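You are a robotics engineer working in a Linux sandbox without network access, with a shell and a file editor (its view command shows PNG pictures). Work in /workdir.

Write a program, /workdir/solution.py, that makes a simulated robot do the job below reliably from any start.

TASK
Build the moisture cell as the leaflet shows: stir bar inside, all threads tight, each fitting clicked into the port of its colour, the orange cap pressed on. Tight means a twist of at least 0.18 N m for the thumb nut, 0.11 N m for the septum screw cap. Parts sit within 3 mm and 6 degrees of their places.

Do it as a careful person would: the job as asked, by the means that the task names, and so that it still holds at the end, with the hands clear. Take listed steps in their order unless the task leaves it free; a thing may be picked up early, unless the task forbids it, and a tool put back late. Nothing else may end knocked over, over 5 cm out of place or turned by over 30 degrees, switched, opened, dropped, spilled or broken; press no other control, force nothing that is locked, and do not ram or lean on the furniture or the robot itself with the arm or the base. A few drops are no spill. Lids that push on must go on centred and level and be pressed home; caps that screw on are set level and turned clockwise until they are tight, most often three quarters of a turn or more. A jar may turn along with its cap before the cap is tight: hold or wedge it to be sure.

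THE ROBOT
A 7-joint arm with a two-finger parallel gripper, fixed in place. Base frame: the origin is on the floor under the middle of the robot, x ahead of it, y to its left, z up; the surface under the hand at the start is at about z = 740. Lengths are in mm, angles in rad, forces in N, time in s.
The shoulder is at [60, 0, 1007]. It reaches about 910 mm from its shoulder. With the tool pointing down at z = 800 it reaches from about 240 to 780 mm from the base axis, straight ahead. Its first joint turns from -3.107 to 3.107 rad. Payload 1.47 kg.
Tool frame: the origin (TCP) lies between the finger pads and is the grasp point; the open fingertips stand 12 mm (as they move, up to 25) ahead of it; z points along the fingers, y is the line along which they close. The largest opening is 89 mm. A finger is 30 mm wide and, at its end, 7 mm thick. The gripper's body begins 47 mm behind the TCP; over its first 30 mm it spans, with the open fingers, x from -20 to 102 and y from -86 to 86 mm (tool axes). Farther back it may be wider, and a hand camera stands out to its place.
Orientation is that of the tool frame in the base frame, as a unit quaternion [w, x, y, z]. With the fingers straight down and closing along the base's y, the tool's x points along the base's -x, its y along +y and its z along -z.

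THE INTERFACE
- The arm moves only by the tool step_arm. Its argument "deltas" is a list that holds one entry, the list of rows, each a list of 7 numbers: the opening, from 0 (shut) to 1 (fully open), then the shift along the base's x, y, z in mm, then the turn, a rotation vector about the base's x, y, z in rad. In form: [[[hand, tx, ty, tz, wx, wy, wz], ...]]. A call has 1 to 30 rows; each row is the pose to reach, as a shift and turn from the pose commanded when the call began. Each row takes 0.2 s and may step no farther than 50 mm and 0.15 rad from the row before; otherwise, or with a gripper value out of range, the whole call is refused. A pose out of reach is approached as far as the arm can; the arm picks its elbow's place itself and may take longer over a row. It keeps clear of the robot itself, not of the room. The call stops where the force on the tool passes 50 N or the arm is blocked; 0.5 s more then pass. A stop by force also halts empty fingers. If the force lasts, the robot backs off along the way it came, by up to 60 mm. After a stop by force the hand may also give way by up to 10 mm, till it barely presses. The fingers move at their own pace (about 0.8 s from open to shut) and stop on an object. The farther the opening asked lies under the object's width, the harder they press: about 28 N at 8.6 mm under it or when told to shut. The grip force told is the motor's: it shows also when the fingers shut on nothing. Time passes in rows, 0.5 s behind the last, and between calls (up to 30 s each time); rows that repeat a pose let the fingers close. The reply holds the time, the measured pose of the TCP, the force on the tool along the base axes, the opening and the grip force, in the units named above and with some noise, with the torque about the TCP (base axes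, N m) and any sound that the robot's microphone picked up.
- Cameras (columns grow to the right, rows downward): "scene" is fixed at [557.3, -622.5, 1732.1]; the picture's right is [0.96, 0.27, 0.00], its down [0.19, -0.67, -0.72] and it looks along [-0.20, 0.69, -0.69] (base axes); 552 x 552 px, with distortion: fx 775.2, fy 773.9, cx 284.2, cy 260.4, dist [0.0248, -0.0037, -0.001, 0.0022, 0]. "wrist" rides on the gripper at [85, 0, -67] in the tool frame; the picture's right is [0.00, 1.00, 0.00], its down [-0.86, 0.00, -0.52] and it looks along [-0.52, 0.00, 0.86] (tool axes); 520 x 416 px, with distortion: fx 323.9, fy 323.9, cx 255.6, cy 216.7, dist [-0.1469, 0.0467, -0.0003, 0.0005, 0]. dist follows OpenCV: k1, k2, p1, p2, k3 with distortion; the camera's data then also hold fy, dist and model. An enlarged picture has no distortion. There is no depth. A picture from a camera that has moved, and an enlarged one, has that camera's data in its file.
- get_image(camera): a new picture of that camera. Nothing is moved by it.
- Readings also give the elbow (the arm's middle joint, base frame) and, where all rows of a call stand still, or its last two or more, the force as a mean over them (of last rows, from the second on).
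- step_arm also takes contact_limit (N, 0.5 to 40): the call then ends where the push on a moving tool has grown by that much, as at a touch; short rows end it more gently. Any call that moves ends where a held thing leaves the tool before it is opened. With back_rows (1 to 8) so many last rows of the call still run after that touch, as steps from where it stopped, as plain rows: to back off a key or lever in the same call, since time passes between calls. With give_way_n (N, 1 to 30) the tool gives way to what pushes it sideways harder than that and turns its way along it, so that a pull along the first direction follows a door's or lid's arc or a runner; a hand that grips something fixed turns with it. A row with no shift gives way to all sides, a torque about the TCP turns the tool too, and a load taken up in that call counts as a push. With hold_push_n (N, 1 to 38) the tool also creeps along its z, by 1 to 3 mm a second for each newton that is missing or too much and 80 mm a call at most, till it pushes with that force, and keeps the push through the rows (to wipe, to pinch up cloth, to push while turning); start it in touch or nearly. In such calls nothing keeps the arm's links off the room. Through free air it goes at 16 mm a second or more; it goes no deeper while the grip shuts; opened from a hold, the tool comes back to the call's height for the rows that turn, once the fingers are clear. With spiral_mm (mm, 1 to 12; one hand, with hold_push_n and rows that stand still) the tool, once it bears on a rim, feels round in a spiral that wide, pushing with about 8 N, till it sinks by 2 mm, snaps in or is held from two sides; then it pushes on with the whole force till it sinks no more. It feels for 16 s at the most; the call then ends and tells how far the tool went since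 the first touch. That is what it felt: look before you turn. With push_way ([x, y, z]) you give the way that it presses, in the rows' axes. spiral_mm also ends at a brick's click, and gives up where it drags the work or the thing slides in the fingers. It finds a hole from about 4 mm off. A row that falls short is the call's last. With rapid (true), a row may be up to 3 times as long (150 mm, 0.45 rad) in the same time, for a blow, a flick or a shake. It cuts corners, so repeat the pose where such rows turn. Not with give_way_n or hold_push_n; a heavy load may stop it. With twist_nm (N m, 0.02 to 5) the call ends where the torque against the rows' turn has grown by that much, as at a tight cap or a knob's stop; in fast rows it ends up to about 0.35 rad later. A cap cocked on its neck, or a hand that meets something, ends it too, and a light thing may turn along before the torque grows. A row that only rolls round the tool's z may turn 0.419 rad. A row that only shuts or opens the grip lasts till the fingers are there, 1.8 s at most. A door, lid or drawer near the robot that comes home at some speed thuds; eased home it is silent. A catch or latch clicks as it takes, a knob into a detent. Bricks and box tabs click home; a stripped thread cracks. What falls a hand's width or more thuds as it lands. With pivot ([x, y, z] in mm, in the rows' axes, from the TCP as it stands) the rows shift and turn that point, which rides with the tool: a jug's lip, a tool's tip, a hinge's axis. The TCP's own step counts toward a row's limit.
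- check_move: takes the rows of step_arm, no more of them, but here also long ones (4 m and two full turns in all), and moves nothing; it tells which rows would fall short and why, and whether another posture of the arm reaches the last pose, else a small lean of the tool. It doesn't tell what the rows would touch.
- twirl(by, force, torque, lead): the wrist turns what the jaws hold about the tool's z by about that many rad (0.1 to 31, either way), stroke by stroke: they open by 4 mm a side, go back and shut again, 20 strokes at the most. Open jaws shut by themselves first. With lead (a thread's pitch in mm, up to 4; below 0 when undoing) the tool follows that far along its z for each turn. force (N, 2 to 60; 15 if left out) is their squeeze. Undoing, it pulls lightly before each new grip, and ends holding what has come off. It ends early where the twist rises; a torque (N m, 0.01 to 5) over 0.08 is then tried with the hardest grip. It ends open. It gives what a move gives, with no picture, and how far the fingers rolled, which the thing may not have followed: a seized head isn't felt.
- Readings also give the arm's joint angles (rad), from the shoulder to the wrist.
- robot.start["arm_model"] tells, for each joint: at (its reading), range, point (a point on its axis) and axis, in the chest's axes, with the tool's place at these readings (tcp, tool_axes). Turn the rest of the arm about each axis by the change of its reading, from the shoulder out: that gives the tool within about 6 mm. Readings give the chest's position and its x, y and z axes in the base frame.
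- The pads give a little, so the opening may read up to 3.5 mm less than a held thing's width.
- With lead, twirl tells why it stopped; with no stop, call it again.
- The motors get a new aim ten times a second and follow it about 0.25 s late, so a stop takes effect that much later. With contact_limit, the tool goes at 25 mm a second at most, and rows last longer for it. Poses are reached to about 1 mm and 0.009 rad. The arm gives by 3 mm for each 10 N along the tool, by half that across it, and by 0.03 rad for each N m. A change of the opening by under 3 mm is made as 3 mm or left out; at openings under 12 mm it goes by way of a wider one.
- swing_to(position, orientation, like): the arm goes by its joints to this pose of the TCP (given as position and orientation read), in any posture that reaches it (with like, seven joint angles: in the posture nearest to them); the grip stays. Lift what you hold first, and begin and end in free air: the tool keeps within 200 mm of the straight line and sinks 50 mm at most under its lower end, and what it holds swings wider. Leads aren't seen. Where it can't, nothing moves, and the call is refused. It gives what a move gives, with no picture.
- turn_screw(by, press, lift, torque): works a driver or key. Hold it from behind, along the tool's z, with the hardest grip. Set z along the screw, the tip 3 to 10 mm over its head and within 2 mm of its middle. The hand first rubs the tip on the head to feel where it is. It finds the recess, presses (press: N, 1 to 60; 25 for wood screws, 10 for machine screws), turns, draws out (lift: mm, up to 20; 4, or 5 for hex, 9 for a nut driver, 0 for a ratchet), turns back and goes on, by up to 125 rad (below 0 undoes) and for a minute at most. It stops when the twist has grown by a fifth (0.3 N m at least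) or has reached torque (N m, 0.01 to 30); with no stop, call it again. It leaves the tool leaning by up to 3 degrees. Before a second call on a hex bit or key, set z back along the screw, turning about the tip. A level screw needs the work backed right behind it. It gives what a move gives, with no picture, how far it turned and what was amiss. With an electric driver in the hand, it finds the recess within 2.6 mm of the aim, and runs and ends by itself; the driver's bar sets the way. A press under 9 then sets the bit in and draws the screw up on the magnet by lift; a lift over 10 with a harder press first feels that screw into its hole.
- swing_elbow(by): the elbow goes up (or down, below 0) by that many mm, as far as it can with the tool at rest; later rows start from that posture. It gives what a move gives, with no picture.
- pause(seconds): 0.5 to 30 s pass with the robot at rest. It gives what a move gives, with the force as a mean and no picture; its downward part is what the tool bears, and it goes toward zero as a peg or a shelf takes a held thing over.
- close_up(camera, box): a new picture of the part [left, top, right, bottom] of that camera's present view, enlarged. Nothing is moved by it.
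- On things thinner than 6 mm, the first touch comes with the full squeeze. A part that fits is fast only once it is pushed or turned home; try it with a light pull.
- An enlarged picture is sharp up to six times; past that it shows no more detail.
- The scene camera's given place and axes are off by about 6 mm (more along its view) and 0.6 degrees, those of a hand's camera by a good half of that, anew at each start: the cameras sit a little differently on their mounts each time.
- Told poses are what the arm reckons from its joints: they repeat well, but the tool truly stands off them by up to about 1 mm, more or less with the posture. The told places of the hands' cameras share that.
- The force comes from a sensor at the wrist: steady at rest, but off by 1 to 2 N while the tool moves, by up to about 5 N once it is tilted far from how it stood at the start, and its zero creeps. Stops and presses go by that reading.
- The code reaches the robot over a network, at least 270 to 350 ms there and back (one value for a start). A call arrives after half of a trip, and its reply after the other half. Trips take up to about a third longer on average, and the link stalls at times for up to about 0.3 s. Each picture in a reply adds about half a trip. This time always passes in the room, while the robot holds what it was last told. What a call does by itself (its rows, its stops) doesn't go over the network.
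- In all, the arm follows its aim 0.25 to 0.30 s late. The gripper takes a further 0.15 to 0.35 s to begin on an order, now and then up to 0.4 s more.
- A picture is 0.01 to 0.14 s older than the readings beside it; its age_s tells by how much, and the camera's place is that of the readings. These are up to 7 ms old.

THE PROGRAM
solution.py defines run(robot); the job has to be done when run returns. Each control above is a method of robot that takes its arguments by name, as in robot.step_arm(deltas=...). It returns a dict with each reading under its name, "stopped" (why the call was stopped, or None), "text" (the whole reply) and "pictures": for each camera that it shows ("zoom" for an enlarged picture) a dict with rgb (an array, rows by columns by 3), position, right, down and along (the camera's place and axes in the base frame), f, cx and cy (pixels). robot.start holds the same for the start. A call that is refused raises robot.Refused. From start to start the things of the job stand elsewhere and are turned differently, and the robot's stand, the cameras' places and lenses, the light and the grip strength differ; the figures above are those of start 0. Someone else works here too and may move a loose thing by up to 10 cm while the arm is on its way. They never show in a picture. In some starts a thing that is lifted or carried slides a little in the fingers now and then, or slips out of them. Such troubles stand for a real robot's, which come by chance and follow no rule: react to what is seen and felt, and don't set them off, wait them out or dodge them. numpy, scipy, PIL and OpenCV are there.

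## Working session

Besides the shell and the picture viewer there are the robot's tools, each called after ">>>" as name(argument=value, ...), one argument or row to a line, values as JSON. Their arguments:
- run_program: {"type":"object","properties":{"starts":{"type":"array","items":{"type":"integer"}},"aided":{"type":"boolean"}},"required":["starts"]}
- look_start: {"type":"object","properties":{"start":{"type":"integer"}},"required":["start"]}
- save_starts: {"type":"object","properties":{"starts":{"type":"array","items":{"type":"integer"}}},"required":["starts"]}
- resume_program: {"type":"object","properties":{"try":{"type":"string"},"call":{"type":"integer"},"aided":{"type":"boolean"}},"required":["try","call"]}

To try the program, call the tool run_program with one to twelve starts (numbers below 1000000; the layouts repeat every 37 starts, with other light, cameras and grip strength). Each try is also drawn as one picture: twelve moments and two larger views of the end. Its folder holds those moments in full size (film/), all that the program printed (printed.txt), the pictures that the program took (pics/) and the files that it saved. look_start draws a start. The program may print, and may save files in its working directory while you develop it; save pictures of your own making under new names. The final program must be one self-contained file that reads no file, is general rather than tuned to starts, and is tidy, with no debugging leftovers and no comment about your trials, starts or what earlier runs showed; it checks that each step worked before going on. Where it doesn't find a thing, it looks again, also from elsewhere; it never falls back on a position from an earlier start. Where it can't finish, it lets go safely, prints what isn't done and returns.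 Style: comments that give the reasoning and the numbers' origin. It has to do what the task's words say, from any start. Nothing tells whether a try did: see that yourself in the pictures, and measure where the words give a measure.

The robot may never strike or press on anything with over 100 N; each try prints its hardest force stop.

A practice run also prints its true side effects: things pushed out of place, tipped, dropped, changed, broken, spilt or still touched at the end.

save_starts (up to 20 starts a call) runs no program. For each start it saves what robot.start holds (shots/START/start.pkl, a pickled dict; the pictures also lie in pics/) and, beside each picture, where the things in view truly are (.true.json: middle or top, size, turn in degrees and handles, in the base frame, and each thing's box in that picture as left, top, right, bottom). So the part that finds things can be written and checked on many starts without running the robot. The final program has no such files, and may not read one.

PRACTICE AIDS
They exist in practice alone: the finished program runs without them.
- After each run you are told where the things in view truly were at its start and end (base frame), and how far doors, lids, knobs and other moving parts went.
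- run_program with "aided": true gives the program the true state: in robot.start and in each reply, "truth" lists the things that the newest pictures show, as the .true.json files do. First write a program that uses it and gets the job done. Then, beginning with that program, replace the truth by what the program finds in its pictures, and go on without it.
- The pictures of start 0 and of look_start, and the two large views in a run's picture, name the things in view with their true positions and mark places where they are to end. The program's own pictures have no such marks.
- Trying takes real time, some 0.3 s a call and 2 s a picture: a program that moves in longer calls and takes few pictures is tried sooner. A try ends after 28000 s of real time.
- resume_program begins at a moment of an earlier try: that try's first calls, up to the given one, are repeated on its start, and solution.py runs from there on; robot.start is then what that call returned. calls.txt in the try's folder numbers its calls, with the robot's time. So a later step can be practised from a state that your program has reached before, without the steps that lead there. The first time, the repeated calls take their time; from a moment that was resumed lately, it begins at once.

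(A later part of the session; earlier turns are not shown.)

```bash
cd /workdir; cat src/90_build*
```

```text
# ---------------------------------------------------------------- the leaflet's steps

class Step:
    """A part, its seat in the frame of the thing that takes it, and how far it travels inside that thing.

    rim: the height over its seat at which the close fit begins, if that is less than the entry.
    thread: pitch in mm and the twist to ask for in N m. snaps: it clicks home under a push."""

    def __init__(self, thing, host, seat, entry, rim=None, thread=None, snaps=False):
        self.thing, self.host, self.seat, self.entry, self.rim = thing, host, seat, entry, rim or entry
        self.thread, self.snaps = thread, snaps
        self.inserted = False  # the part stands at or over its seat, with the hand off it
        self.fast = False  # it has been heard to click, or felt to be tight
        self.pressed_again = False
        self.secures = None  # the step before, if its part lies loose till this one is done

    @property
    def goal(self):
        return self.host.pose * self.seat


def leaflet_steps(bench):
    base, part = bench.base, bench.part
    glass, lid, tube = part(GLASS), part(LID), part(TUBE)
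    nuts = [thing for thing in bench.parts if thing.kind is NUT]

    def plug(kind, colour):
        length = kind.grip[1]
        return Step(part(kind), lid, Pose(PORTS[colour] + UP * (PORT_TOP - length)), length, PLUG_LENGTH, snaps=True)

    # The twists are 1.4 times those that count as tight, to allow for the sensor and the pads' give.
    return [Step(glass, base, Pose(UP * (BASE_TOP - BASE_SINK)), 10.5),
            # The fingers reach no deeper into the glass than to 26 mm over its foot.
            Step(part(BAR), glass, Pose([-BAR.middle[2], 0, 26], turn(EY * math.pi / 2)), 50),
            Step(part(RING), glass, Pose(UP * (GLASS.height - 9)), 9),
            Step(lid, base, Pose(UP * (STUD_SHOULDER - BASE_SINK)), 19.5),
            *(Step(nut, base, Pose(stud + UP * (STUD_SHOULDER + LID_TOP - BASE_SINK)), 9.5, thread=(1.0, 0.25))
              for nut, stud in zip(nuts, STUDS)),
            Step(part(SEPTUM), lid, Pose(UP * (NECK_TOP - 8)), 8),
            Step(part(SCREW_CAP), lid, Pose(UP * (NECK_TOP - 9)), 18, 9.5, (2.0, 0.16)),
            plug(TUBE, 'orange'),
            Step(part(SIEVE), tube, Pose(UP * 20), 45.5),
            Step(part(CAP), tube, Pose(UP * 57), 20, 9, snaps=True),
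            plug(DOSER, 'blue'), plug(ELECTRODE, 'black'), plug(STOPPER, 'yellow'), plug(DRAIN, 'green')]


class Build:
    """Goes through the steps, checks each, and mends what goes wrong."""

    def __init__(self, robot):
        self.arm = Arm(robot)
        self.bench = Bench(self.arm.linkage.shoulder)
        self.pilot = Pilot(self.arm, self.bench)
        self.eyes = Eyes(self.pilot)
        self.hands = Hands(self.eyes)
        self.to_do = leaflet_steps(self.bench)
        for before, step in itertools.pairwise(self.to_do):
            step.secures = None if before.thread or before.snaps else before
        self.seen = set()  # the steps whose parts were seen in place since anything last went amiss

    def build(self):
        self.persist(self.eyes.get_bearings, 3)
        while self.to_do:
            step = self.to_do[0]
            if step.thing.kind in (GLASS, LID):
                self.clear_site()
            self.persist(lambda: self.carry_out(step), 7)
            self.to_do.pop(0)
            note('DONE', step.thing.kind.name)

    def persist(self, action, attempts):
        """Tries an action till it goes through, each time with an empty hand."""
        for left in reversed(range(attempts)):
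            try:
                self.empty_hand()
                return action()
            except (Trouble, ValueError) as trouble:  # a fit to a useless picture may break down in a ValueError
                if not left:
                    raise
                print(f'Trying again: {trouble}.')
                self.seen.clear()
                note('TROUBLE', trouble)

    def empty_hand(self):
        """Puts a part that is still held back where it came from, or notes where it was lost."""
        hands, thing = self.hands, self.pilot.carried
        if thing:
            self.arm.grip(self.arm.opening)
            if hands.holding:
                hands.set_down(hands.origin)
            else:
                pose, self.pilot.carried = hands.load, None
                self.eyes.lost[thing] = pose(thing.kind.middle)

    def clear_site(self):
        """Moves away the parts that the hand could no longer get at when their turn comes."""
        bench, poses, hemmed_in = self.bench, {step.thing: step.thing.pose for step in self.to_do}, []
        for step in self.to_do:
            thing = step.thing
            if (thing.pose and step is not self.to_do[0] and thing.kind.rests[0] != 'racked' and thing.kind.radius < 20
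                    and BASE.hull.distance(bench.base.pose.local(thing.middle)) < 110
                    and not any(ways_out(self.pilot, thing, rest) for rest in parking_rests(thing))):
                hemmed_in.append(thing)
            thing.pose = step.goal
        for thing, pose in poses.items():
            thing.pose = pose
        for thing in hemmed_in:
            # What can't be moved now is tried again in its turn.
            with contextlib.suppress(Trouble):
                self.persist(lambda: self.park(thing), 2)

    def park(self, thing, step=None, make_room=True):
        """Moves a part to the open bench; if it can't be got at, its nearest neighbour goes first."""
        note('park', thing.kind.name)
        self.seen.clear()
        for _ in range(6):
            self.eyes.make_sure_of(thing)
            if move := self.best_parking(thing, step):
                if self.hands.take(thing, move.hold, move.taking):
                    self.hands.set_down(move.placing)
                    thing.pose = self.bench.dropped(thing.kind, thing.pose)
                    if thing.kind is RING and leans(thing.pose):  # it has toppled from there
                        self.eyes.lost[thing], thing.pose = thing.middle, None
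                    return
            elif push := shoving(self.pilot, self.eyes.finder, thing):
                note('drag', push[0].p, push[0].axis, push[2])
                self.hands.shove(thing, *push)
            elif make_room and (neighbours := self.neighbours(thing)):
                self.park(neighbours[0], make_room=False)
            else:
                break
        raise Trouble(f'the fingers can not get at the {thing.kind.name}')

    def best_parking(self, thing, step):
        """A move to the open bench; with a step given, one after which the part is easy to take for that step."""
        costs = {}
        for move in itertools.islice(parkings(self.pilot, self.eyes.finder, thing), 12 if step else 1):
            onward = step and self.way_in(step, self.bench.dropped(thing.kind, move.placing.pose))
            costs[move] = onward.hold.cost + onward.taking.cost + onward.placing.cost if onward else math.inf
            if onward and onward.taking.cost < 0.8:
                break
        return min(costs, key=costs.get, default=None)

    def neighbours(self, thing):
        """The parts still to be built in that lie within 80 mm of one, the nearest first."""
        points = thing.pose(husk(thing.kind))
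        gaps = {step.thing: step.thing.kind.hull.distance(step.thing.pose.local(points)).min() for step in self.to_do
                if step.thing is not thing and step.thing.pose and not step.inserted}
        return sorted((other for other in gaps if gaps[other] < 80), key=gaps.get)

    def way_in(self, step, pose, last_resort=False):
        """The best move that takes a step's part from a pose straight to its place, or None."""
        # The fingers go inside the glass, with the bar and with the ring.
        hosts = (step.host,) if step.host.kind is GLASS else ()
        end = destination(self.pilot, step.thing, step.goal, hosts, last_resort)
        return best_move(holds_for(step.thing.kind, pose, step.goal), source(self.pilot, step.thing, pose), end,
                         16 if last_resort else 12)

    def fetch(self, step):
        """Takes a part in a hold with which it can be built in, by way of the open bench if need be.
        Gives the approach to its place."""
        thing, parked = step.thing, False
        for _ in range(5):
            self.eyes.make_sure_of(thing)
            if step.secures and step.secures not in self.seen and norm((thing.pose.p - step.goal.p)[:2]) > 30:
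                self.carry_out(step.secures)
            move = self.way_in(step, thing.pose) or (self.way_in(step, thing.pose, True) if parked else None)
            note('plan', thing.kind.name, move and (move[0].cost, move[1].cost, move[2].cost, move[0].tool.axis, move[0].tool(UP * tips_ahead(move[0].width))))
            if move is None:
                self.park(thing, step)
                parked = True
            elif self.hands.take(thing, move.hold, move.taking):
                return move.placing
        raise Trouble(f'the {thing.kind.name} could not be taken')

    def carry_out(self, step):
        thing = step.thing
        if step.secures and not step.secures.inserted:
            self.carry_out(step.secures)
        # A part that slipped out over its place may have fallen into it.
        if thing in self.eyes.lost and norm((self.eyes.lost[thing] - step.goal(thing.kind.middle))[:2]) < 30:
            self.look_at(step)
        if not step.inserted:
            self.insert(step)
        if step.thread and not step.fast:
            self.tighten(step)
        if step.snaps and not step.fast:
            self.arm.clicked = False
            self.hands.press(thing, step.goal)
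            step.fast = self.arm.clicked
        height = self.look_at(step)
        if height is None:
            raise Trouble(f'the {thing.kind.name} is not at its place')
        if height > 2.5 or (step.snaps and not step.fast):
            # A push fit is pressed once more before it is taken out and put in afresh.
            step.inserted, step.fast = step.snaps and not step.pressed_again, False
            step.pressed_again = step.inserted
            raise Trouble(f'the {thing.kind.name} is not home and stands {height:.0f} mm over its seat')
        self.seen.add(step)

    def look_at(self, step):
        """Looks for a part at its place and records what is seen; gives its height over its seat, or None."""
        thing, goal, eyes = step.thing, step.goal, self.eyes
        thing.pose, heights = goal, []
        if thing.kind is BAR:
            thing.pose = eyes.bar_in_glass(step.host)
            heights = [0.0] if thing.pose else []
        else:
            # Bad news is believed only when further looks bear it out.
            for _ in eyes.stations_round(thing, goal):
                if pose := eyes.on_cell(thing, goal, step.host):
                    heights.append(pose.p[2] - goal.p[2])
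                    if heights[-1] < 2:
                        break
            if heights and min(heights) > 2.5:
                thing.pose = goal.shifted(UP * min(heights))
        step.inserted = bool(heights)
        if heights:
            eyes.lost.pop(thing, None)
        else:
            thing.pose, step.fast = None, False
            eyes.lost.setdefault(thing, goal(thing.kind.middle))
        return min(heights, default=None)

    def insert(self, step):
        """Brings a part to its place and takes it as far home as the hold allows."""
        hands, kind = self.hands, step.thing.kind
        placing = self.fetch(step)
        self.arm.clicked = step.fast = False
        for _ in range(3):
            goal = hands.carry(placing, step.entry + 15, step.host)
            if self.lower(step, goal):
                break
        else:
            self.pilot.blocked.append(placing.pose * hands.hold.tool)
            raise Trouble(f'the {kind.name} does not go in')
        if step.thread:
            self.start_thread(step, goal)
        else:
            step.fast = step.snaps and self.arm.clicked
            step.inserted = True
            hands.let_go(placing.opening, step.goal)

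    def lower(self, step, goal):
        """Lowers the carried part into its place; tells whether it went in. If not, it is lifted out again."""
        arm, hands = self.arm, self.hands
        if not hands.aim(goal, step.entry + 3):
            return False
        if step.thing.kind is BAR:
            return hands.feel_down(hands.left(goal)) < 15
        if step.entry > step.rim + 20 and hands.feel_down(step.entry - step.rim) < 3:
            # A thin tail goes in first, with room to spare; it is the plug that needs the aim.
            hands.aim(goal, step.rim + 3, UP * (step.entry - step.rim))
        # Threads and the ramps of clicks begin well over the seat, but past the rim; from there the ring drops home.
        past_rim = step.rim - 1.3
        enough = past_rim if step.thread else past_rim - 2 if step.snaps or step.thing.kind is RING else 2.0
        for second_try in (False, True):
            if second_try:
                hands.feel_round()
                note('spiral', hands.left(goal), arm.wrench, arm.clicked)
            hands.feel_down(hands.left(goal) + 2, stride=2.5 if step.rim < 30 else 3.5)
            left = hands.left(goal)
            note('touch', left, arm.wrench)
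            if left < past_rim and not step.thread and (step.snaps or left > 1):
                # The pads' friction bears 26 N; if the tool sinks past the seat, the part slides in them.
                hands.push(26 if step.snaps else 8, goal.p, arm.pose.p[2] - left + (-2.5 if step.snaps else 1))
            if hands.left(goal) < enough:
                return True
        # A part that sticks is in after all; pulling harder would lift what it sticks in.
        left = hands.left(goal)
        return left < step.entry and bool(arm.shift(UP * (step.entry + 3 - left), stride=5, contact_limit=6))

    def start_thread(self, step, goal):
        """Gives a nut or cap its first turn with the grip that brought it, so that it can't tip on its thread."""
        left, (pitch, torque) = self.hands.left(goal), step.thread
        step.thing.pose, self.pilot.carried, step.inserted = goal, None, True
        rolled, _ = self.hands.twirl(2 * math.pi, pitch, torque)
        self.run_down(step, goal, left - rolled * pitch / (2 * math.pi))

    def run_down(self, step, goal, left):
        """Turns a threaded part that stands between the open fingers, `left` mm over its seat, till it is tight."""
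        arm, kind, (pitch, torque) = self.arm, step.thing.kind, step.thread
        for _ in range(5):
            # The part may have slid in the fingers on its way, so each round begins with the pads well down on it.
            tips = kind.grip[1] + 1.5 + max(left, 0)
            arm.settle(Pose(goal(UP * (tips + tips_ahead(kind.grip[0]))), arm.pose.R), within=0.6)
            rolled, step.fast = self.hands.twirl(20, pitch, torque)
            left -= rolled * pitch / (2 * math.pi)
            note('twirled', left, step.fast)
            if step.fast:
                break
        self.hands.rise()
        if not step.fast:
            raise Trouble(f'the {kind.name} did not get tight')

    def tighten(self, step):
        """Comes back to a threaded part that stands on its thread."""
        kind, goal = step.thing.kind, step.goal
        left = self.look_at(step)
        if left is None:
            raise Trouble(f'the {kind.name} is not at its place')
        hold = holds_for(kind, goal, goal)[0]
        coming = destination(self.pilot, step.thing, goal).approach(hold)
        if coming.pose is None:
            raise Trouble(f'there is no room to turn the {kind.name}')
        self.pilot.set_jaws(coming.opening)
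        above = (coming.pose * hold.tool).shifted(UP * (max(left, 0) + 25))
        self.pilot.travel(above, coming.posture)
        if self.hands.feel_down(25) > 2.5:
            raise Trouble(f'the fingers met something on their way to the {kind.name}')
        self.run_down(step, goal, left)

    def withdraw(self):
        """Leaves the hand empty, open and well above the bench."""
        for _ in range(2):
            with contextlib.suppress(Trouble):
                self.empty_hand()
        with contextlib.suppress(Trouble):
            self.arm.shift(UP * self.pilot.headroom(self.arm.pose, 39))
            if not self.pilot.carried:
                self.pilot.set_jaws(FULL_OPEN)


def run(robot):
    build = Build(robot)
    try:
        build.build()
        print('The moisture cell is built.')
    except Exception as trouble:  # whatever it was, the hand has to end empty and clear
        print(f'Stopped: {trouble}. Not done: ' + ', '.join(step.thing.kind.name for step in build.to_do) + '.')
    build.withdraw()
```

```bash
cd /workdir; cat src/30_kit.py; cat dev/t82.py; cat dev/re_.py
```

```text
# ---------------------------------------------------------------- the kit
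# Sizes are in mm, measured on the parts in calibrated close-ups. A part's z is its axis and
# its origin the middle of the end that is lowest in the finished cell.

class Kind:
    """A sort of thing.

    bands: its coloured faces, the most telling colour first.
    grip: width, lowest and highest point of the stretch that the pads may take.
    rests: the ways in which it is looked for on the bench.
    period: the turn about its axis after which it looks the same; 0 if it is round."""

    def __init__(self, name, solids, bands=(), grip=None, rests=('upright',), period=0.0):
        self.name, self.solids, self.grip, self.rests, self.period = name, solids, grip, rests, period
        self.skin = [np.concatenate(column) for column in zip(*bands)]
        corners = np.vstack([solid.corners() for solid in solids])
        self.hull = Block(*zip(corners.min(0), corners.max(0)))
        self.middle = self.hull.middle
        self.height = corners[:, 2].max()
        self.radius = np.abs(corners[:, :2]).max()
        self.size = norm(self.hull.half)

    def extent(self, way):
        return max(solid.extent(way) for solid in self.solids)

    def placed(self, middle, R):
        return Pose(middle - R @ self.middle, R)


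class Thing:
    """One object in the room; its pose is None while its place is unknown."""

    def __init__(self, kind, pose=None):
        self.kind, self.pose = kind, pose

    @property
    def middle(self):
        return self.pose(self.kind.middle)


def band(colour, first, last, at=(0, 0, 0)):
    """Spots of one colour on a round face that runs between two (height, radius)."""
    rings = np.linspace(first, last, 2 + int(math.dist(first, last) / 9))
    spots = np.array([heading(a) * r + UP * h + at for h, r in rings for a in np.arange(10) * math.pi / 5])
    return np.full(len(spots), colour), spots


def mark(h, r, x=0.0, y=0.0):
    """A circle that shows in pictures but hides nothing: the rim of a hole."""
    return Lathe([(h, r)], at=(x, y, 0), clear=True)


def stand(name, half_length, height, hole, hole_places):
    solids = [Block((-half_length, half_length), (-28, 28), (0, 3)),
              Block((-half_length, half_length), (-20, 20), (3, height))]
    bands = [band('pale', (height, 12), (height, 15), EX * x) for x in (18 - half_length, half_length - 18)]
    return Kind(name, solids + [mark(height, hole, x) for x in hole_places], bands, period=math.pi)


PLUG = [(0, 3.3), (2, 5), (9, 5), (11, 5), (16, 5)]
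PLUG_LENGTH = 16.0


def fitting(name, colour, tail=0.0, tail_radius=0.0, nub=False):
    """A ribbed head (16 across, 34 long) over a plug with a black ring, and a tail under that."""
    shape = PLUG + [(16, 8.05), (49, 8.05), (50, 7.1)] + ([(50, 4), (56, 4)] if nub else [])
    shape = ([(0, tail_radius), (tail, tail_radius)] if tail else []) + [(h + tail, r) for h, r in shape]
    bands = [band(colour, (tail + 19, 8.05), (tail + 47, 8.05)),
             band('light', (tail + 56, 2), (tail + 56, 1)) if nub else band(colour, (tail + 50, 5), (tail + 50, 2))]
    rests = ('racked', 'lying') if tail else ('lying', 'upright', 'inverted')
    return Kind(name, [Lathe(shape)], bands, (16.1, tail + 16, tail + 49), rests)


STUDS = [np.array([x, 20.0, 0.0]) for x in (-64, 64)]
BASE_TOP, STUD_SHOULDER, STUD_TOP = 35.0, 110.0, 129.2
BASE_SINK = 0.5  # a fit of the ring and the studs puts the base this much higher than a touch does
BASE_MARKS = [Lathe([(BASE_TOP, 33.9), (45.5, 33.9)], [(BASE_TOP, 28.9), (43.5, 28.9), (45.5, 30.9)])] + [
    Lathe([(BASE_TOP, 5.95), (STUD_SHOULDER, 5.95), (STUD_SHOULDER, 2.95), (STUD_TOP - 1, 2.95), (STUD_TOP, 2)],
          at=stud) for stud in STUDS]
BASE = Kind('base', [Block((-85, 85), (-60, 60), (0, BASE_TOP - BASE_SINK)), Block((-107, 107), (-11, 11), (0, 3))]
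            + [Lathe([(3, 5), (4.5, 5)], at=EX * x) for x in (-97.5, 97.5)] + BASE_MARKS,
            [band('blue', (45, 31), (45, 32))], period=2 * math.pi)

# The five ports stand on a circle of 28 mm, counter-clockwise from the side of the stud holes.
LID_TOP, PORT_TOP, NECK_TOP = 10.0, 18.0, 28.0
PORTS = {colour: heading(math.radians(90 + 72 * k)) * 28
         for k, colour in enumerate(('orange', 'black', 'green', 'yellow', 'blue'))}
LID = Kind('lid', [Block((-78, 78), (-50, 50), (0, LID_TOP)),
                   Lathe([(LID_TOP, 8), (NECK_TOP - 1, 8), (NECK_TOP, 7)], [(NECK_TOP - 1.2, 4.25), (NECK_TOP, 5.6)])]
           + [Lathe([(LID_TOP, 8.35), (PORT_TOP, 8.35)], [(PORT_TOP - 1.5, 5.05), (PORT_TOP, 6.65)], port)
              for port in PORTS.values()]
           + [mark(LID_TOP, 3.5, *stud[:2]) for stud in STUDS],
           [band(colour, (PORT_TOP, 7), (PORT_TOP, 7.2), PORTS[colour])
            for colour in ('green', 'yellow', 'blue', 'orange', 'black')],
           (16, PORT_TOP - 0.2, NECK_TOP - 1), period=2 * math.pi)

GLASS_FLOOR = 4.0
ANY_WAY = ('upright', 'inverted', 'lying')
# The tilt of the axis in each rest. A tipped glass or septum rests on the edge of its foot and on its shoulder.
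# On its edge the ring would balance at 1.42; from less it topples right side up.
TILTS = {'upright': 0, 'racked': 0, 'tipped': 1.16, 'on edge': 1.25, 'lying': math.pi / 2, 'inverted': math.pi}
# What shows through the glass is bent, so it counts as opaque; the rim at 49.7 is its blue line.
GLASS = Kind('glass cell', [Lathe([(0, 27), (16, 27), (34.2, 42), (49.7, 42), (72, 42)],
                                  [(6, 23.5), (17.8, 23.5), (34, 38.5), (72, 38.5)])],
             (), (84, 42.8, 72), ANY_WAY + ('tipped',))
# Many a bright edge looks like the bar, so the darker ground on all its sides counts as well.
BAR_GROUND = np.array([(0, y, h) for y in (-9, 9) for h in np.linspace(-3, 28, 7)] + [(0, 0, -6), (0, 0, 31)] * 3)
BAR = Kind('stir bar', [Lathe([(0.1, 1), (1.2, 2.9), (4, 4), (21, 4), (23.8, 2.9), (24.9, 1)], smooth=True)],
           [band('white', (3.5, 4), (21.5, 4)), (np.full(len(BAR_GROUND), 'dim'), BAR_GROUND)], (8, 3, 22), ('lying',))
# A flat pad bridges 3 mm of the ring's inside, so the grip is that much wider than the wall.
RING = Kind('seal ring', [Lathe([(0, 46.5), (12, 46.5)], [(0, 43), (9, 43), (9, 38), (12, 38)])],
            [band('brick', (12, 41), (12, 44)), band('brick', (9, 39.5), (9, 41.5))], (11.6, 4.8, 12), ANY_WAY[:2])
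INVERTED_GRIPS = {GLASS: (54, 0, 16), RING: (5.5, 0, 9)}  # upside down, they are taken by the foot and the skirt
NUT = Kind('thumb nut', [Lathe([(0, 7.75), (5, 7.75), (5, 13.05), (16, 13.05)], [(0, 3.3), (16, 3.3)])],
           [band('dark', (16, 10.5), (16, 6)), band('black', (7, 13.05), (14, 13.05)),
            band('dark', (5, 9), (5, 11))], (26.2, 6.8, 16), ANY_WAY)
SEPTUM = Kind('septum', [Lathe([(0, 3.5), (0.7, 4.2), (8, 4.2), (8, 7.5), (16, 7.5), (17, 6.5)])],
              [band('red', (10, 7.5), (15, 7.5)), band('red', (17, 5), (17, 2)), band('red', (2, 4.2), (7, 4.2))],
              (15, 8, 16), ANY_WAY + ('tipped',))
SCREW_CAP = Kind('septum screw cap', [Lathe([(0, 12), (20.5, 12)], [(0, 8.5), (18, 8.5), (18, 4), (20.5, 4)])],
                 [band('light', (20.5, 9.5), (20.5, 6.5)), band('grey', (3, 12), (18, 12)),
                  band('black', (20.5, 2), (20.5, 1))], (24.2, 3.8, 20.5), ANY_WAY)
TUBE = Kind('drying tube', [Lathe(PLUG + [(16, 10.5), (32, 10.5), (66, 10.35)]), mark(66, 8.55)],
            [band('orange', (19, 10.5), (29, 10.5)), band('light', (36, 10.35), (62, 10.35))],
            (20.8, 16, 66), ('lying', 'upright', 'inverted'))
SIEVE = Kind('sieve cartridge', [Lathe([(0.8, 8), (5.8, 8), (51.8, 8), (56.8, 8)])],
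             [band('tan', (9, 8), (49, 8)), band('tan', (56.8, 5.5), (56.8, 2))], (16, 46.5, 57), ('upright', 'lying'))
CAP = Kind('orange cap', [Lathe([(0, 13.5), (25, 13.5)]), mark(0, 10.7)],
           [band('orange', (3, 13.5), (22, 13.5)), band('orange', (25, 9), (25, 3)),
            band('orange', (0, 12), (0, 12.2))], (27, 3.8, 25), ANY_WAY)
STOPPER = fitting('port stopper', 'yellow')
ELECTRODE = fitting('electrode', 'black', 36, 3, nub=True)
DRAIN = fitting('drain tube', 'green', 36, 2)
DOSER = fitting('dosing tip', 'blue', 36, 2)

# In the order in which they are looked for: what is found can't be mistaken for a later, plainer part.
PARTS = [LID, RING, DRAIN, DOSER, ELECTRODE, STOPPER, TUBE, CAP, SIEVE, SEPTUM, GLASS, NUT, NUT, SCREW_CAP, BAR]

RACK_TOP = 64.0
STANDS = [stand('rack', 81, RACK_TOP, 8, ()), stand('stopper stand', 66, 28, 5.65, (-30, 30)),
          stand('septum stand', 56, 14, 4.8, (-25, 25)), stand('sieve stand', 28.5, 26, 8.75, (0,))]

# The leaflet is a board 420 wide whose top leans 145 back at a height of 265; its origin is the
# middle of its foot. As an obstacle it is a flight of steps that encloses the board and its prop.
LEAFLET_LEAN = Pose((0, 0, 0), turn(-EX * math.atan2(145, 265)))
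LEAFLET_FACE = [Block((-210.5, 210.5), (0, 1), (0, 302))]
LEAFLET = Kind('leaflet', [Block((-212, 212), (h * 145 / 265 - 2, 192), (0, h + 19)) for h in range(0, 265, 19)])
from re_ import *
B,T,wide=rebuild('043_start336',336)
for s in B.to_do[:10]: s.thing.pose=s.goal
st=B.to_do[9]; ims=[]
for n in (392,394,397):
    serve(B,T[n],26); N.clear(); p=B.eyes.on_cell(st.thing,st.goal,st.host)
    for a,show in N: print(n,a)
    v,so,po=N[-1][1]; im=draw(globals(),v,[(so,po)]); ims.append(im)
    v,so,po=N[0][1]; v.screens=[]; ims.append(draw(globals(),v,[(so,po)],col=(255,0,0)))
grid(ims[::2]+ims[1::2],3,'/workdir/v/a.png')
# rebuild a state from the pictures of a tidy run
from tools import *
from pc import table
N=[]
def note(*a,show=None): N.append((a,show))
load_src(globals())
def picture(f):
    P=json.load(open(f[:-4]+'.json')); P['rgb']=cv2.imread(f)[...,::-1].copy(); return P
def tview(arm,f,width):
    P=picture(f); P['width']=width; return mkview(globals(),P,arm)
def rebuild(d,start):
    class R: pass
    R.start=pk(f'/workdir/shots/{start}/start.pkl'); B=Build(R); arm,b,E=B.arm,B.bench,B.eyes
    T=table(d); F=[T[k] for k in sorted(T)]
    k=next(i for i,f in enumerate(F) if 'zoom' in f); wide=[tview(arm,f,89) for f in F[:k] if 'wrist' in f][-4:]
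    close=[tview(arm,f,89) for f in itertools.takewhile(lambda f:'zoom' in f,F[k:k+5])]
    base=E.finder.find_base(View(R.start['pictures']['scene']))
    nearest=min(wide,key=lambda v:norm(v.eye-base.p)); guesses=[base.turned(turn(UP*y),base.p) for y in(-.04,0,.04)]
    base=fit([nearest],BASE.solids,search(nearest,BASE.solids,None,guesses,35)[0],LEVEL_MOVES,(4,2))[0]
    arm.mount,b.base.pose,ag=calibrate(wide+close,base); b.level=b.base.pose.p[2]-BASE_SINK; E.finder.find_leaflet(wide)
    for v in wide: v.balance(b.shapes())
    E.bench_colour=np.median([np.median(v.bench_colour.reshape(-1,3),axis=0) for v in wide],axis=0)
    print('agreement',ag,b.base.pose.p,E.bench_colour)
    return B,T,wide
def serve(B,f,width):
    def look(points=None,border=0): return tview(B.arm,f,width)
    B.arm.look=look
```

```bash
cd /workdir; cat src/20_vision.py; cat dev/pc.py; ls tries 2>/dev/null | tail; ls
```

```text
# ---------------------------------------------------------------- pictures and model fitting

# Hue (degrees), saturation and brightness of the kit's colours, with the bench taken as neutral and 1.
ANY = (-999, 999)
SHADES = {'red': ((-12, 12), (0.4, 1), (0.4, 9)), 'brick': ((0, 18), (0.4, 1), (0.4, 9)),
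          'orange': ((13, 34), (0.5, 1), (0.5, 9)), 'tan': ((22, 44), (0.18, 0.72), (0.45, 9)),
          'yellow': ((42, 62), (0.55, 1), (0.5, 9)), 'green': ((110, 155), (0.35, 1), (0.25, 9)),
          'blue': ((205, 245), (0.4, 1), (0.25, 9)), 'black': (ANY, (0, 0.4), (0, 0.78)),
          'grey': (ANY, (0, 0.16), (0.45, 1.7)), 'light': (ANY, (0, 0.16), (0.9, 9)),
          'pale': (ANY, (0, 0.16), (1.15, 9)), 'white': (ANY, (0, 0.16), (1.3, 9)),
          'dim': (ANY, (0, 0.3), (0.3, 1.15)), 'dark': (ANY, (0, 0.4), (0, 0.9))}


class View:
    """One picture with its camera, as told and as corrected."""

    def __init__(self, picture):
        self.rgb = np.asarray(picture['rgb'], np.float32)
        self.size = np.array(self.rgb.shape[1::-1])
        self.focal = np.array([picture['f'], picture.get('fy', picture['f'])])
        self.centre = np.array([picture['cx'], picture['cy']])
        self.lens = np.array(picture.get('dist', np.zeros(5)), float)
        axes = np.column_stack([picture['right'], picture['down'], picture['along']])
        self.told = Pose(picture['position'], Rotation.from_matrix(axes).as_matrix())
        self.camera = self.told
        self.tool = None
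        self.fingers = []  # the robot's own fingers and
        self.screens = []  # whatever else may stand in the way, each as (solids, pose)
        self.bench_colour = np.median(self.rgb.reshape(-1, 3), axis=0)
        self.maps = {}
        self.explained = None  # a mask of the edges that belong to known things

    @property
    def eye(self):
        return self.camera.p

    def project(self, points, camera=None):
        q = (camera or self.camera).local(points)
        depth = np.maximum(q[..., 2], 1e-3)
        x, y = np.clip(q[..., 0] / depth, -1.6, 1.6), np.clip(q[..., 1] / depth, -1.6, 1.6)
        k1, k2, p1, p2, k3 = self.lens
        r2 = x * x + y * y
        radial = 1 + r2 * (k1 + r2 * (k2 + r2 * k3))
        bent = np.stack([x * radial + 2 * p1 * x * y + p2 * (r2 + 2 * x * x),
                         y * radial + p1 * (r2 + 2 * y * y) + 2 * p2 * x * y], -1)
        return bent * self.focal + self.centre

    def at_height(self, pixel, z):
        """Where the ray through a pixel meets the level z."""
        K = np.array([[self.focal[0], 0, self.centre[0]], [0, self.focal[1], self.centre[1]], [0, 0, 1]])
        x, y = cv2.undistortPoints(np.array([[pixel]], float), K, self.lens)[0, 0]
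        ray = self.camera.R @ [x, y, 1]
        return self.eye + ray * (z - self.eye[2]) / ray[2]

    def scale(self, point):
        """Pixels per mm at a point."""
        return self.focal[0] / max(self.camera.local(point)[2], 1.0)

    def shows(self, pixels, border=2):
        return ((pixels >= border) & (pixels < self.size - 1 - border)).all(-1)

    def sees(self, points, border=2):
        """Which points are in the picture with nothing in their way."""
        seen = self.shows(self.project(points), border)
        for solids, pose in self.fingers + self.screens:
            if seen.any():
                seen[seen] = ~hidden(pose.local(points[seen]), pose.local(self.eye), solids)
        return seen

    def covered(self, things, margin=0.0):
        """A mask of the pixels that things, as (solids, pose), take up with a margin in mm."""
        mask = np.zeros(self.rgb.shape[:2], np.uint8)
        for solids, pose in things:
            for solid in solids:
                points = pose(solid.edges(pose.local(self.eye), 8)[0])
                points = points[self.camera.local(points)[:, 2] > 15]
                if len(points) > 2:
                    rim = cv2.convexHull(np.round(self.project(points)).astype(np.int32))
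                    cv2.fillConvexPoly(mask, rim, 1)
                    cv2.polylines(mask, [rim], True, 1, 1 + min(60, round(2 * margin * self.scale(points.mean(0)))))
        return mask > 0

    def balance(self, things):
        """Finds the bench's colour over the picture: a smooth surface through the pixels between things."""
        free = ~self.covered(self.fingers + things, 4)[::6, ::6]
        if free.mean() < 0.05:
            return
        v, u = np.mgrid[-1:1:self.size[1] * 1j, -1:1:self.size[0] * 1j]
        terms = np.stack([np.ones_like(u), u, v, u * u, u * v, v * v], -1)
        known, seen = terms[::6, ::6][free], np.log(cv2.blur(self.rgb, (5, 5))[::6, ::6][free] + 1)
        miss = seen - np.median(seen, axis=0)
        for tolerance in (0.2, 0.12, 0.08):
            weighted = known.T / (1 + (miss ** 2).mean(1) / tolerance ** 2) ** 2
            surface = np.linalg.solve(weighted @ known + np.diag([0, 1, 1, 3, 3, 3]), weighted @ seen)
            miss = seen - known @ surface
        self.bench_colour = np.exp(terms @ surface)
        self.maps.clear()

    def discount(self, things):
        """Blanks the fingers and the edges of known things, so that no other model is matched to them."""
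        self.explained = self.covered(self.fingers, 1).astype(np.uint8)
        for solids, pose in things:
            if self.camera.local(pose.p)[2] > 50:
                points, tangents = outline(solids, pose, self.eye, 4)
                dashes = np.round(self.project(pose(points[:, None] + tangents[:, None] * [[-2.5], [2.5]])))
                cv2.polylines(self.explained, dashes.astype(np.int32), False, 1, round(1 + 2 * self.scale(pose.p)))
        self.maps = {key: image for key, image in self.maps.items() if key[0] != 'slopes'}

    def shrunk(self, image, shrink):
        return cv2.resize(image, None, fx=1 / shrink, fy=1 / shrink, interpolation=cv2.INTER_AREA)

    def hsv(self, shrink):
        if ('hsv', shrink) not in self.maps:
            ratio = self.shrunk((self.rgb / self.bench_colour).astype(np.float32), shrink)
            hsv = cv2.cvtColor(cv2.GaussianBlur(ratio, (0, 0), 0.6), cv2.COLOR_RGB2HSV)
            hsv[..., 0] -= 360 * (hsv[..., 0] > 300)
            self.maps['hsv', shrink] = hsv
        return self.maps['hsv', shrink]

    def shade(self, colour, shrink=1):
        """How well (0 to 1) each pixel has a colour."""
        if (colour, shrink) not in self.maps:
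            (low, high), hsv = np.transpose(SHADES[colour]), self.hsv(shrink)
            outside = np.maximum(low - hsv, hsv - high) / [6, 0.12, 0.2]
            self.maps[colour, shrink] = np.clip(1 - outside, 0, 1).prod(-1).astype(np.float32)
        return self.maps[colour, shrink]

    def slopes(self, shrink):
        """For eight directions, how clearly (0 to 1) an edge with that normal passes each pixel."""
        if ('slopes', shrink) not in self.maps:
            smooth = cv2.GaussianBlur(toned(self.shrunk(self.rgb, shrink)), (0, 0), 0.9)
            gx, gy = (cv2.Sobel(smooth, cv2.CV_32F, dx, 1 - dx) / 3 for dx in (1, 0))
            raw = [np.sqrt(((gx * math.cos(a) + gy * math.sin(a)) ** 2).mean(-1))
                   for a in np.arange(8) * math.pi / 8]
            # Taking off the crosswise slope discounts print, grain and edges that run another way.
            clean = [np.maximum(raw[k] - raw[(k + 4) % 8] - 1, 0) for k in range(8)]
            maps = np.array([m / (m + 9) for m in clean], np.float32)
            if self.explained is not None:
                maps *= 1 - cv2.dilate(self.shrunk(self.explained, shrink), np.ones((3, 3)))
            self.maps['slopes', shrink] = maps
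        return self.maps['slopes', shrink]

    def sample(self, pixels):
        return cv2.remap(self.rgb, pixels.astype(np.float32), None, cv2.INTER_LINEAR, borderMode=cv2.BORDER_REPLICATE)

    def normals(self, points, tangents):
        """Pixels of edge points and the unit normals of the edges there."""
        pixels = self.project(points)
        along = unit(self.project(points + 0.1 * tangents) - pixels)
        return pixels, np.column_stack([-along[:, 1], along[:, 0]])


def toned(rgb):
    """Square-root tone scale: edges between two dark faces count nearly as much as bright ones."""
    return np.sqrt(np.maximum(rgb, 0) + 12) * 22


def find_edges(view, pixels, normals, reach):
    """The strongest near colour step along each normal: its offset in pixels and its height."""
    steps = np.arange(-math.ceil(reach) - 4, math.ceil(reach) + 4.1, 0.5)
    along = normals[:, ::-1] * [1, -1]
    line = pixels[:, None] + steps[None, :, None] * normals[:, None]
    profile = toned(sum(view.sample(line + k * along[:, None]) for k in (-2, -1, 0, 1, 2)) / 5)
    slope = ndimage.gaussian_filter1d(profile, 2.0, axis=1, order=1, mode='nearest')
    strength = np.sqrt((slope ** 2).mean(-1)) * 6
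    mid, before, after = strength[:, 1:-1], strength[:, :-2], strength[:, 2:]
    offsets = steps[1:-1]
    peak = (mid >= before) & (mid > after) & (np.abs(offsets) <= reach)
    best = np.argmax(peak * np.sqrt(mid) * np.exp(-(offsets / reach) ** 2), axis=1)
    k = np.arange(len(best))
    a, b, c = before[k, best], mid[k, best], after[k, best]
    fine = np.clip(0.25 * (a - c) / np.minimum(a - 2 * b + c, -1e-6), -0.25, 0.25)
    return offsets[best] + fine, b * peak[k, best]


def match_edges(view, solids, pose, reach_mm):
    """Pairs the visible model edges with the picture's: own points, found pixels, normals, weights."""
    scale = view.scale(pose.p)
    points, tangents = outline(solids, pose, view.eye, max(0.9, 4 / scale))
    pixels, normals = view.normals(pose(points), tangents @ pose.R.T)
    keep = view.sees(pose(points), 4)
    points, pixels, normals = points[keep], pixels[keep], normals[keep]
    if not len(points):
        return points, pixels, normals, np.zeros(0)
    offsets, strength = find_edges(view, pixels, normals, max(reach_mm * scale, 1.8))
    # Grain gives steps of about 3 on this tone scale; true edges give 10 and more.
    return points, pixels + offsets[:, None] * normals, normals, np.clip((strength - 4) / 14, 0, 1)


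def solve(misfit, x, weights, softness, stiffness):
    """Gauss-Newton with Cauchy weights; `stiffness` ties each unknown weakly to zero."""
    for _ in range(4):
        r = misfit(x)
        J = np.column_stack([(misfit(x + 1e-4 * e) - r) / 1e-4 for e in np.eye(len(x))])
        w = weights / (1 + (r / softness) ** 2)
        A = J.T @ (J * w[:, None]) + np.diag(stiffness)
        x = x - np.linalg.solve(A, J.T @ (w * r) + stiffness * x)
    return x


def nudged(pose, freedom, x, about):
    """The pose after moving by x along the freedoms: rows of (shift in mm, turn in rad about `about`)."""
    move = x @ freedom
    return pose.turned(turn(move[3:]), about).shifted(move[:3])


def freedoms(shifts=(), turns=()):
    """Turns are scaled to 1/30 rad a unit, so that a unit moves a part's edge by about 1 mm."""
    return np.array([[*s, 0, 0, 0] for s in shifts] + [[0, 0, 0, *np.divide(t, 30)] for t in turns], float)


def middle_of(solids):
    corners = np.vstack([solid.corners() for solid in solids])
    return (corners.min(0) + corners.max(0)) / 2


def fit(views, solids, pose, freedom, reaches=(1.5, 0.8, 0.4, 0.3), stiffness=0.002):
    """Moves a model along its freedoms till its edges lie on those of the pictures.

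    Gives the pose and the share of the model's edges that the pictures bear out."""
    start, about = pose, pose(middle_of(solids))
    x = np.zeros(len(freedom))
    stiffness = np.broadcast_to(stiffness, x.shape)
    for reach in reaches:
        pairs = [match_edges(view, solids, pose, reach) for view in views]
        weights = np.concatenate([pair[3] for pair in pairs])
        if weights.sum() < 6:
            return start, 0.0
        scales = [view.scale(about) for view in views]

        def misfit(y):
            moved = nudged(start, freedom, y, about)
            return np.concatenate([((view.project(moved(points)) - found) * normals).sum(1) / scale
                                   for view, scale, (points, found, normals, _) in zip(views, scales, pairs)])

        pixel = np.concatenate([np.full(len(pair[3]), 1 / scale) for pair, scale in zip(pairs, scales)])
        x = solve(misfit, x, weights, np.maximum(reach / 3, 0.5 * pixel), stiffness)
        pose = nudged(start, freedom, x, about)
    close = np.abs(misfit(x)) < np.maximum(0.25, 0.9 * pixel)
    return pose, float((close * np.minimum(weights * 3, 1)).mean())


def score_map(view, solids, skin, pose, radius, grain):
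    """Slides a model over a picture, up to `radius` mm either way in steps of about `grain`.

    Gives the scores (0 to 1), the pixels to a step and the share of the model that is in sight. A score
    is the clearness of the edges under the outline, lessened where the skin's colours are wrong."""
    scale = view.scale(pose(middle_of(solids)))
    shrink = max(1, int(scale * grain + 0.3))
    n = math.ceil(radius * scale / shrink)
    blank = np.zeros((2 * n + 1, 2 * n + 1), np.float32)

    def mean_of(maps, pixels):
        total = blank.copy()
        for image, (u, v) in zip(maps, np.round((pixels + 0.5) / shrink - 0.5).astype(int).tolist()):
            left, top = max(u - n, 0), max(v - n, 0)
            patch = image[top:v + n + 1, left:u + n + 1]
            top, left = top - v + n, left - u + n
            total[top:top + patch.shape[0], left:left + patch.shape[1]] += patch
        return total / len(pixels)

    points, tangents = outline(solids, pose, view.eye, max(1.5, 2.5 * shrink / scale))
    seen = view.sees(pose(points))
    if seen.sum() < 8:
        return blank, shrink, 0.0
    share = seen.mean()
    pixels, normals = view.normals(pose(points[seen]), tangents[seen] @ pose.R.T)
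    ways = np.round(np.arctan2(normals[:, 1], normals[:, 0]) * 8 / math.pi).astype(int) % 8
    scores = mean_of([view.slopes(shrink)[way] for way in ways], pixels)
    if skin:
        colours, spots = skin
        seen = view.sees(pose(spots)) & ~hidden(spots, pose.local(view.eye), solids)
        if not seen.any():
            return blank, shrink, 0.0
        shades = [view.shade(colour, shrink) for colour in colours[seen]]
        scores *= mean_of(shades, view.project(pose(spots[seen]))) ** 2
    return scores, shrink, share


def sweep(view, solids, skin, pose, radius, grain):
    """The best shift of a model in pixels, its score and the share of the model that is in sight."""
    scores, shrink, share = score_map(view, solids, skin, pose, radius, grain)
    v, u = np.unravel_index(np.argmax(scores), scores.shape)
    return (np.array([u, v], float) - len(scores) // 2) * shrink, float(scores[v, u]), share


def search(view, solids, skin, poses, radius, grain=0.5):
    """The best of some poses after sliding each on its level, and its score."""
    best, best_score = poses[0], 0.0
    for pose in poses:
        shift, score, share = sweep(view, solids, skin, pose, radius, grain)
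        score *= min(1, share / 0.6)  # a thing that is mostly out of sight proves little
        if score > best_score:
            middle = pose(middle_of(solids))
            best = pose.shifted(view.at_height(view.project(middle) + shift, middle[2]) - middle)
            best_score = score
    return best, best_score


def evidence(views, solids, skin, pose, slack=1.5):
    """How well all views that have a thing in sight bear its pose out (0 to 1)."""
    scores, shares = np.transpose([sweep(view, solids, skin, pose, slack, slack / 2)[1:] for view in views])
    return float(scores @ shares ** 2 / max(shares @ shares, 0.4))
# pictures of a tidy run by call number
import sys
from tools import *
def table(d):
    L=[l.split() for l in open(f'/workdir/runs/{d}/calls.txt')]
    C=[int(l[0]) for l in L if l[3] in('close_up','get_image')]
    F=[f for f in sorted(glob.glob(f'/workdir/runs/{d}/pics/*.png')) if '/000_' not in f]
    assert len(C)==len(F),(len(C),len(F))
    return dict(zip(C,F))
if __name__=='__main__':
    T=table(sys.argv[1]); ims=[]
    for n in sys.argv[2].split(','):
        im=cv2.imread(T[int(n)]); cv2.putText(im,n,(4,16),0,0.55,(0,0,255),2); ims.append(im)
    grid(ims,min(3,len(ims)),'/workdir/v/a.png')
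__pycache__
dev
pics
runs
shots
solution.py
src
start0
v
```

```bash
cd /workdir/dev; cat t79.py; cat tools.py; ls ../runs | tail -60; ls ../shots | tr '\n' ' '
```

```text
from tools import *
N=[]
def note(*a,show=None): N.append(a)
load_src(globals())
for d in sorted(glob.glob('/workdir/runs/03[56]_start*'))+sys.argv[1:]:
    d=os.path.basename(d)
    arm,b,S=state(globals(),d,'02'); E=Eyes(Pilot(arm,b)); t=b.part(RING)
    for n in calls(d,'# inspect seal ring'):
        v=getview(globals(),d,n,arm,S)
        T=[x for x in v.truth or [] if x['name']=='seal ring']
        if not T: continue
        t.pose=b.resting(RING,'upright',T[0]['centre'],0)
        v.screens=b.screens(v.eye,t.middle,70,(t,)); E.close_up=lambda *a:v
        N.clear(); p=E.inspect(t); f=N[0]
        print(d,n,'tilt',T[0]['tilt'],'up %.2f %.2f  inv %.2f %.2f  diff %.2f'%(f[2],f[3],*f[4],f[4][0]+f[4][1]-f[2]-f[3]))
import pickle, sys, glob, json, os, time
def load_src(g, upto='99'):
    g.setdefault('note',lambda *a,**k:None)
    for f in sorted(glob.glob(os.environ.get('SRC','/workdir/src')+'/*.py')):
        if os.path.basename(f)[:2]<=upto: exec(compile(open(f).read(),f,'exec'),g)
import numpy as np, cv2
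np.set_printoptions(precision=2, suppress=True, linewidth=200)
def pk(f): return pickle.load(open(f,'rb'))
def draw(g, view, things, k=1, spacing=0.8, im=None, col=(0,255,0)):
    if im is None: im=cv2.resize(view.rgb[...,::-1].clip(0,255).astype(np.uint8),None,fx=k,fy=k,interpolation=cv2.INTER_CUBIC)
    for solids,pose in things:
        P,T=g['outline'](solids,pose,view.eye,spacing); P=P[view.sees(pose(P))]
        for u in view.project(pose(P)):
            u=(u+0.5)*k-0.5
            cv2.circle(im,(int(u[0]*8),int(u[1]*8)),6,col,-1,cv2.LINE_AA,3)
    return im
def grid(ims,cols,out):
    H=max(i.shape[0] for i in ims); W=max(i.shape[1] for i in ims)
    ims=[cv2.copyMakeBorder(i,0,H-i.shape[0],0,W-i.shape[1],0) for i in ims]
    while len(ims)%cols: ims.append(np.zeros_like(ims[0]))
    cv2.imwrite(out,np.vstack([np.hstack(ims[i:i+cols]) for i in range(0,len(ims),cols)]))
def folder(i):
    return f'/workdir/runs/006_start{i}' if i in (2,3) else f'/workdir/runs/009_start{i}'
def pics(d):
    fs=sorted(glob.glob(d+'/p[0-9]*.pkl')); return [pk(f) for f in fs]
def truth(i):
    T=json.load(open(f'/workdir/shots/{i}/pics/000_scene.true.json'))['things']
    return T
NAMES={'glass cell':'GLASS','cell stir bar':'BAR','seal ring':'RING','cell lid':'LID','septum':'SEPTUM','sieve cartridge':'SIEVE','thumb nut':'NUT','septum screw cap':'SCREW_CAP','platinum electrode':'ELECTRODE','dosing tip':'DOSER','drain tube':'DRAIN','port stopper':'STOPPER','drying tube':'TUBE','drying tube cap':'CAP'}

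def mkview(g,P,arm):
    v=g['View'](P); v.tool=v.told*arm.camera_in_tool.inverse()
    if 'tcp' in P: v.tool.p=np.array(P['tcp']); v.told=v.tool*arm.camera_in_tool
    v.camera=v.told*arm.mount; v.fingers=[(g['finger_solids'](P['width']),v.tool)]; return v
def mkarm(g,d):
    class R: start=pk(d+'/start.pkl')
    return g['Arm'](R)

def state(g,d,tag):
    S=pk(f'/workdir/runs/{d}/state_{tag}.pkl')
    class R: start=S['start']
    arm=g['Arm'](R); Pose=g['Pose']; arm.mount=Pose(*S['mount']); b=g['Bench'](arm.linkage.shoulder); b.level=S['level']
    for t,(p,f) in zip([b.base,b.leaflet]+b.stands+b.parts,S['poses']): t.pose=p and Pose(*p); t.fitted=f
    return arm,b,S
def getview(g,d,n,arm,S=None):
    P=pk(f'/workdir/runs/{d}/p{n:03d}.pkl'); v=mkview(g,P,arm); v.truth=P.get('truth')
    if S: v.bench_colour=S['colour']
    return v
def calls(d,pat):
    L=open(f'/workdir/runs/{d}/log.txt').read().splitlines(); out=[]; n=0
    for l in L:
        if l[:1].isdigit(): n=int(l.split()[0])
        if pat in l: out.append(n)
    return out
032_start30
032_start31
033_start21
033_start23
033_start24
034_start21
035_start21
035_start23
035_start57
035_start58
035_start59
035_start60
035_start61
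035_start62
035_start63
035_start64
035_start65
035_start66
036_start296
036_start297
036_start298
036_start299
036_start300
036_start301
036_start302
036_start303
036_start304
036_start305
036_start306
036_start307
037_start308
037_start309
037_start310
037_start311
037_start312
037_start313
037_start314
037_start32
037_start33
037_start34
037_start35
037_start36
038_start313
039_start313
040_start313
040_start33
041_start313
042_start313
043_start315
043_start317
043_start320
043_start322
043_start325
043_start326
043_start327
043_start329
043_start336
043_start339
043_start345
043_start350
0 1 10 11 12 13 14 15 16 17 18 19 2 3 336 4 5 6 7 8 9 
```

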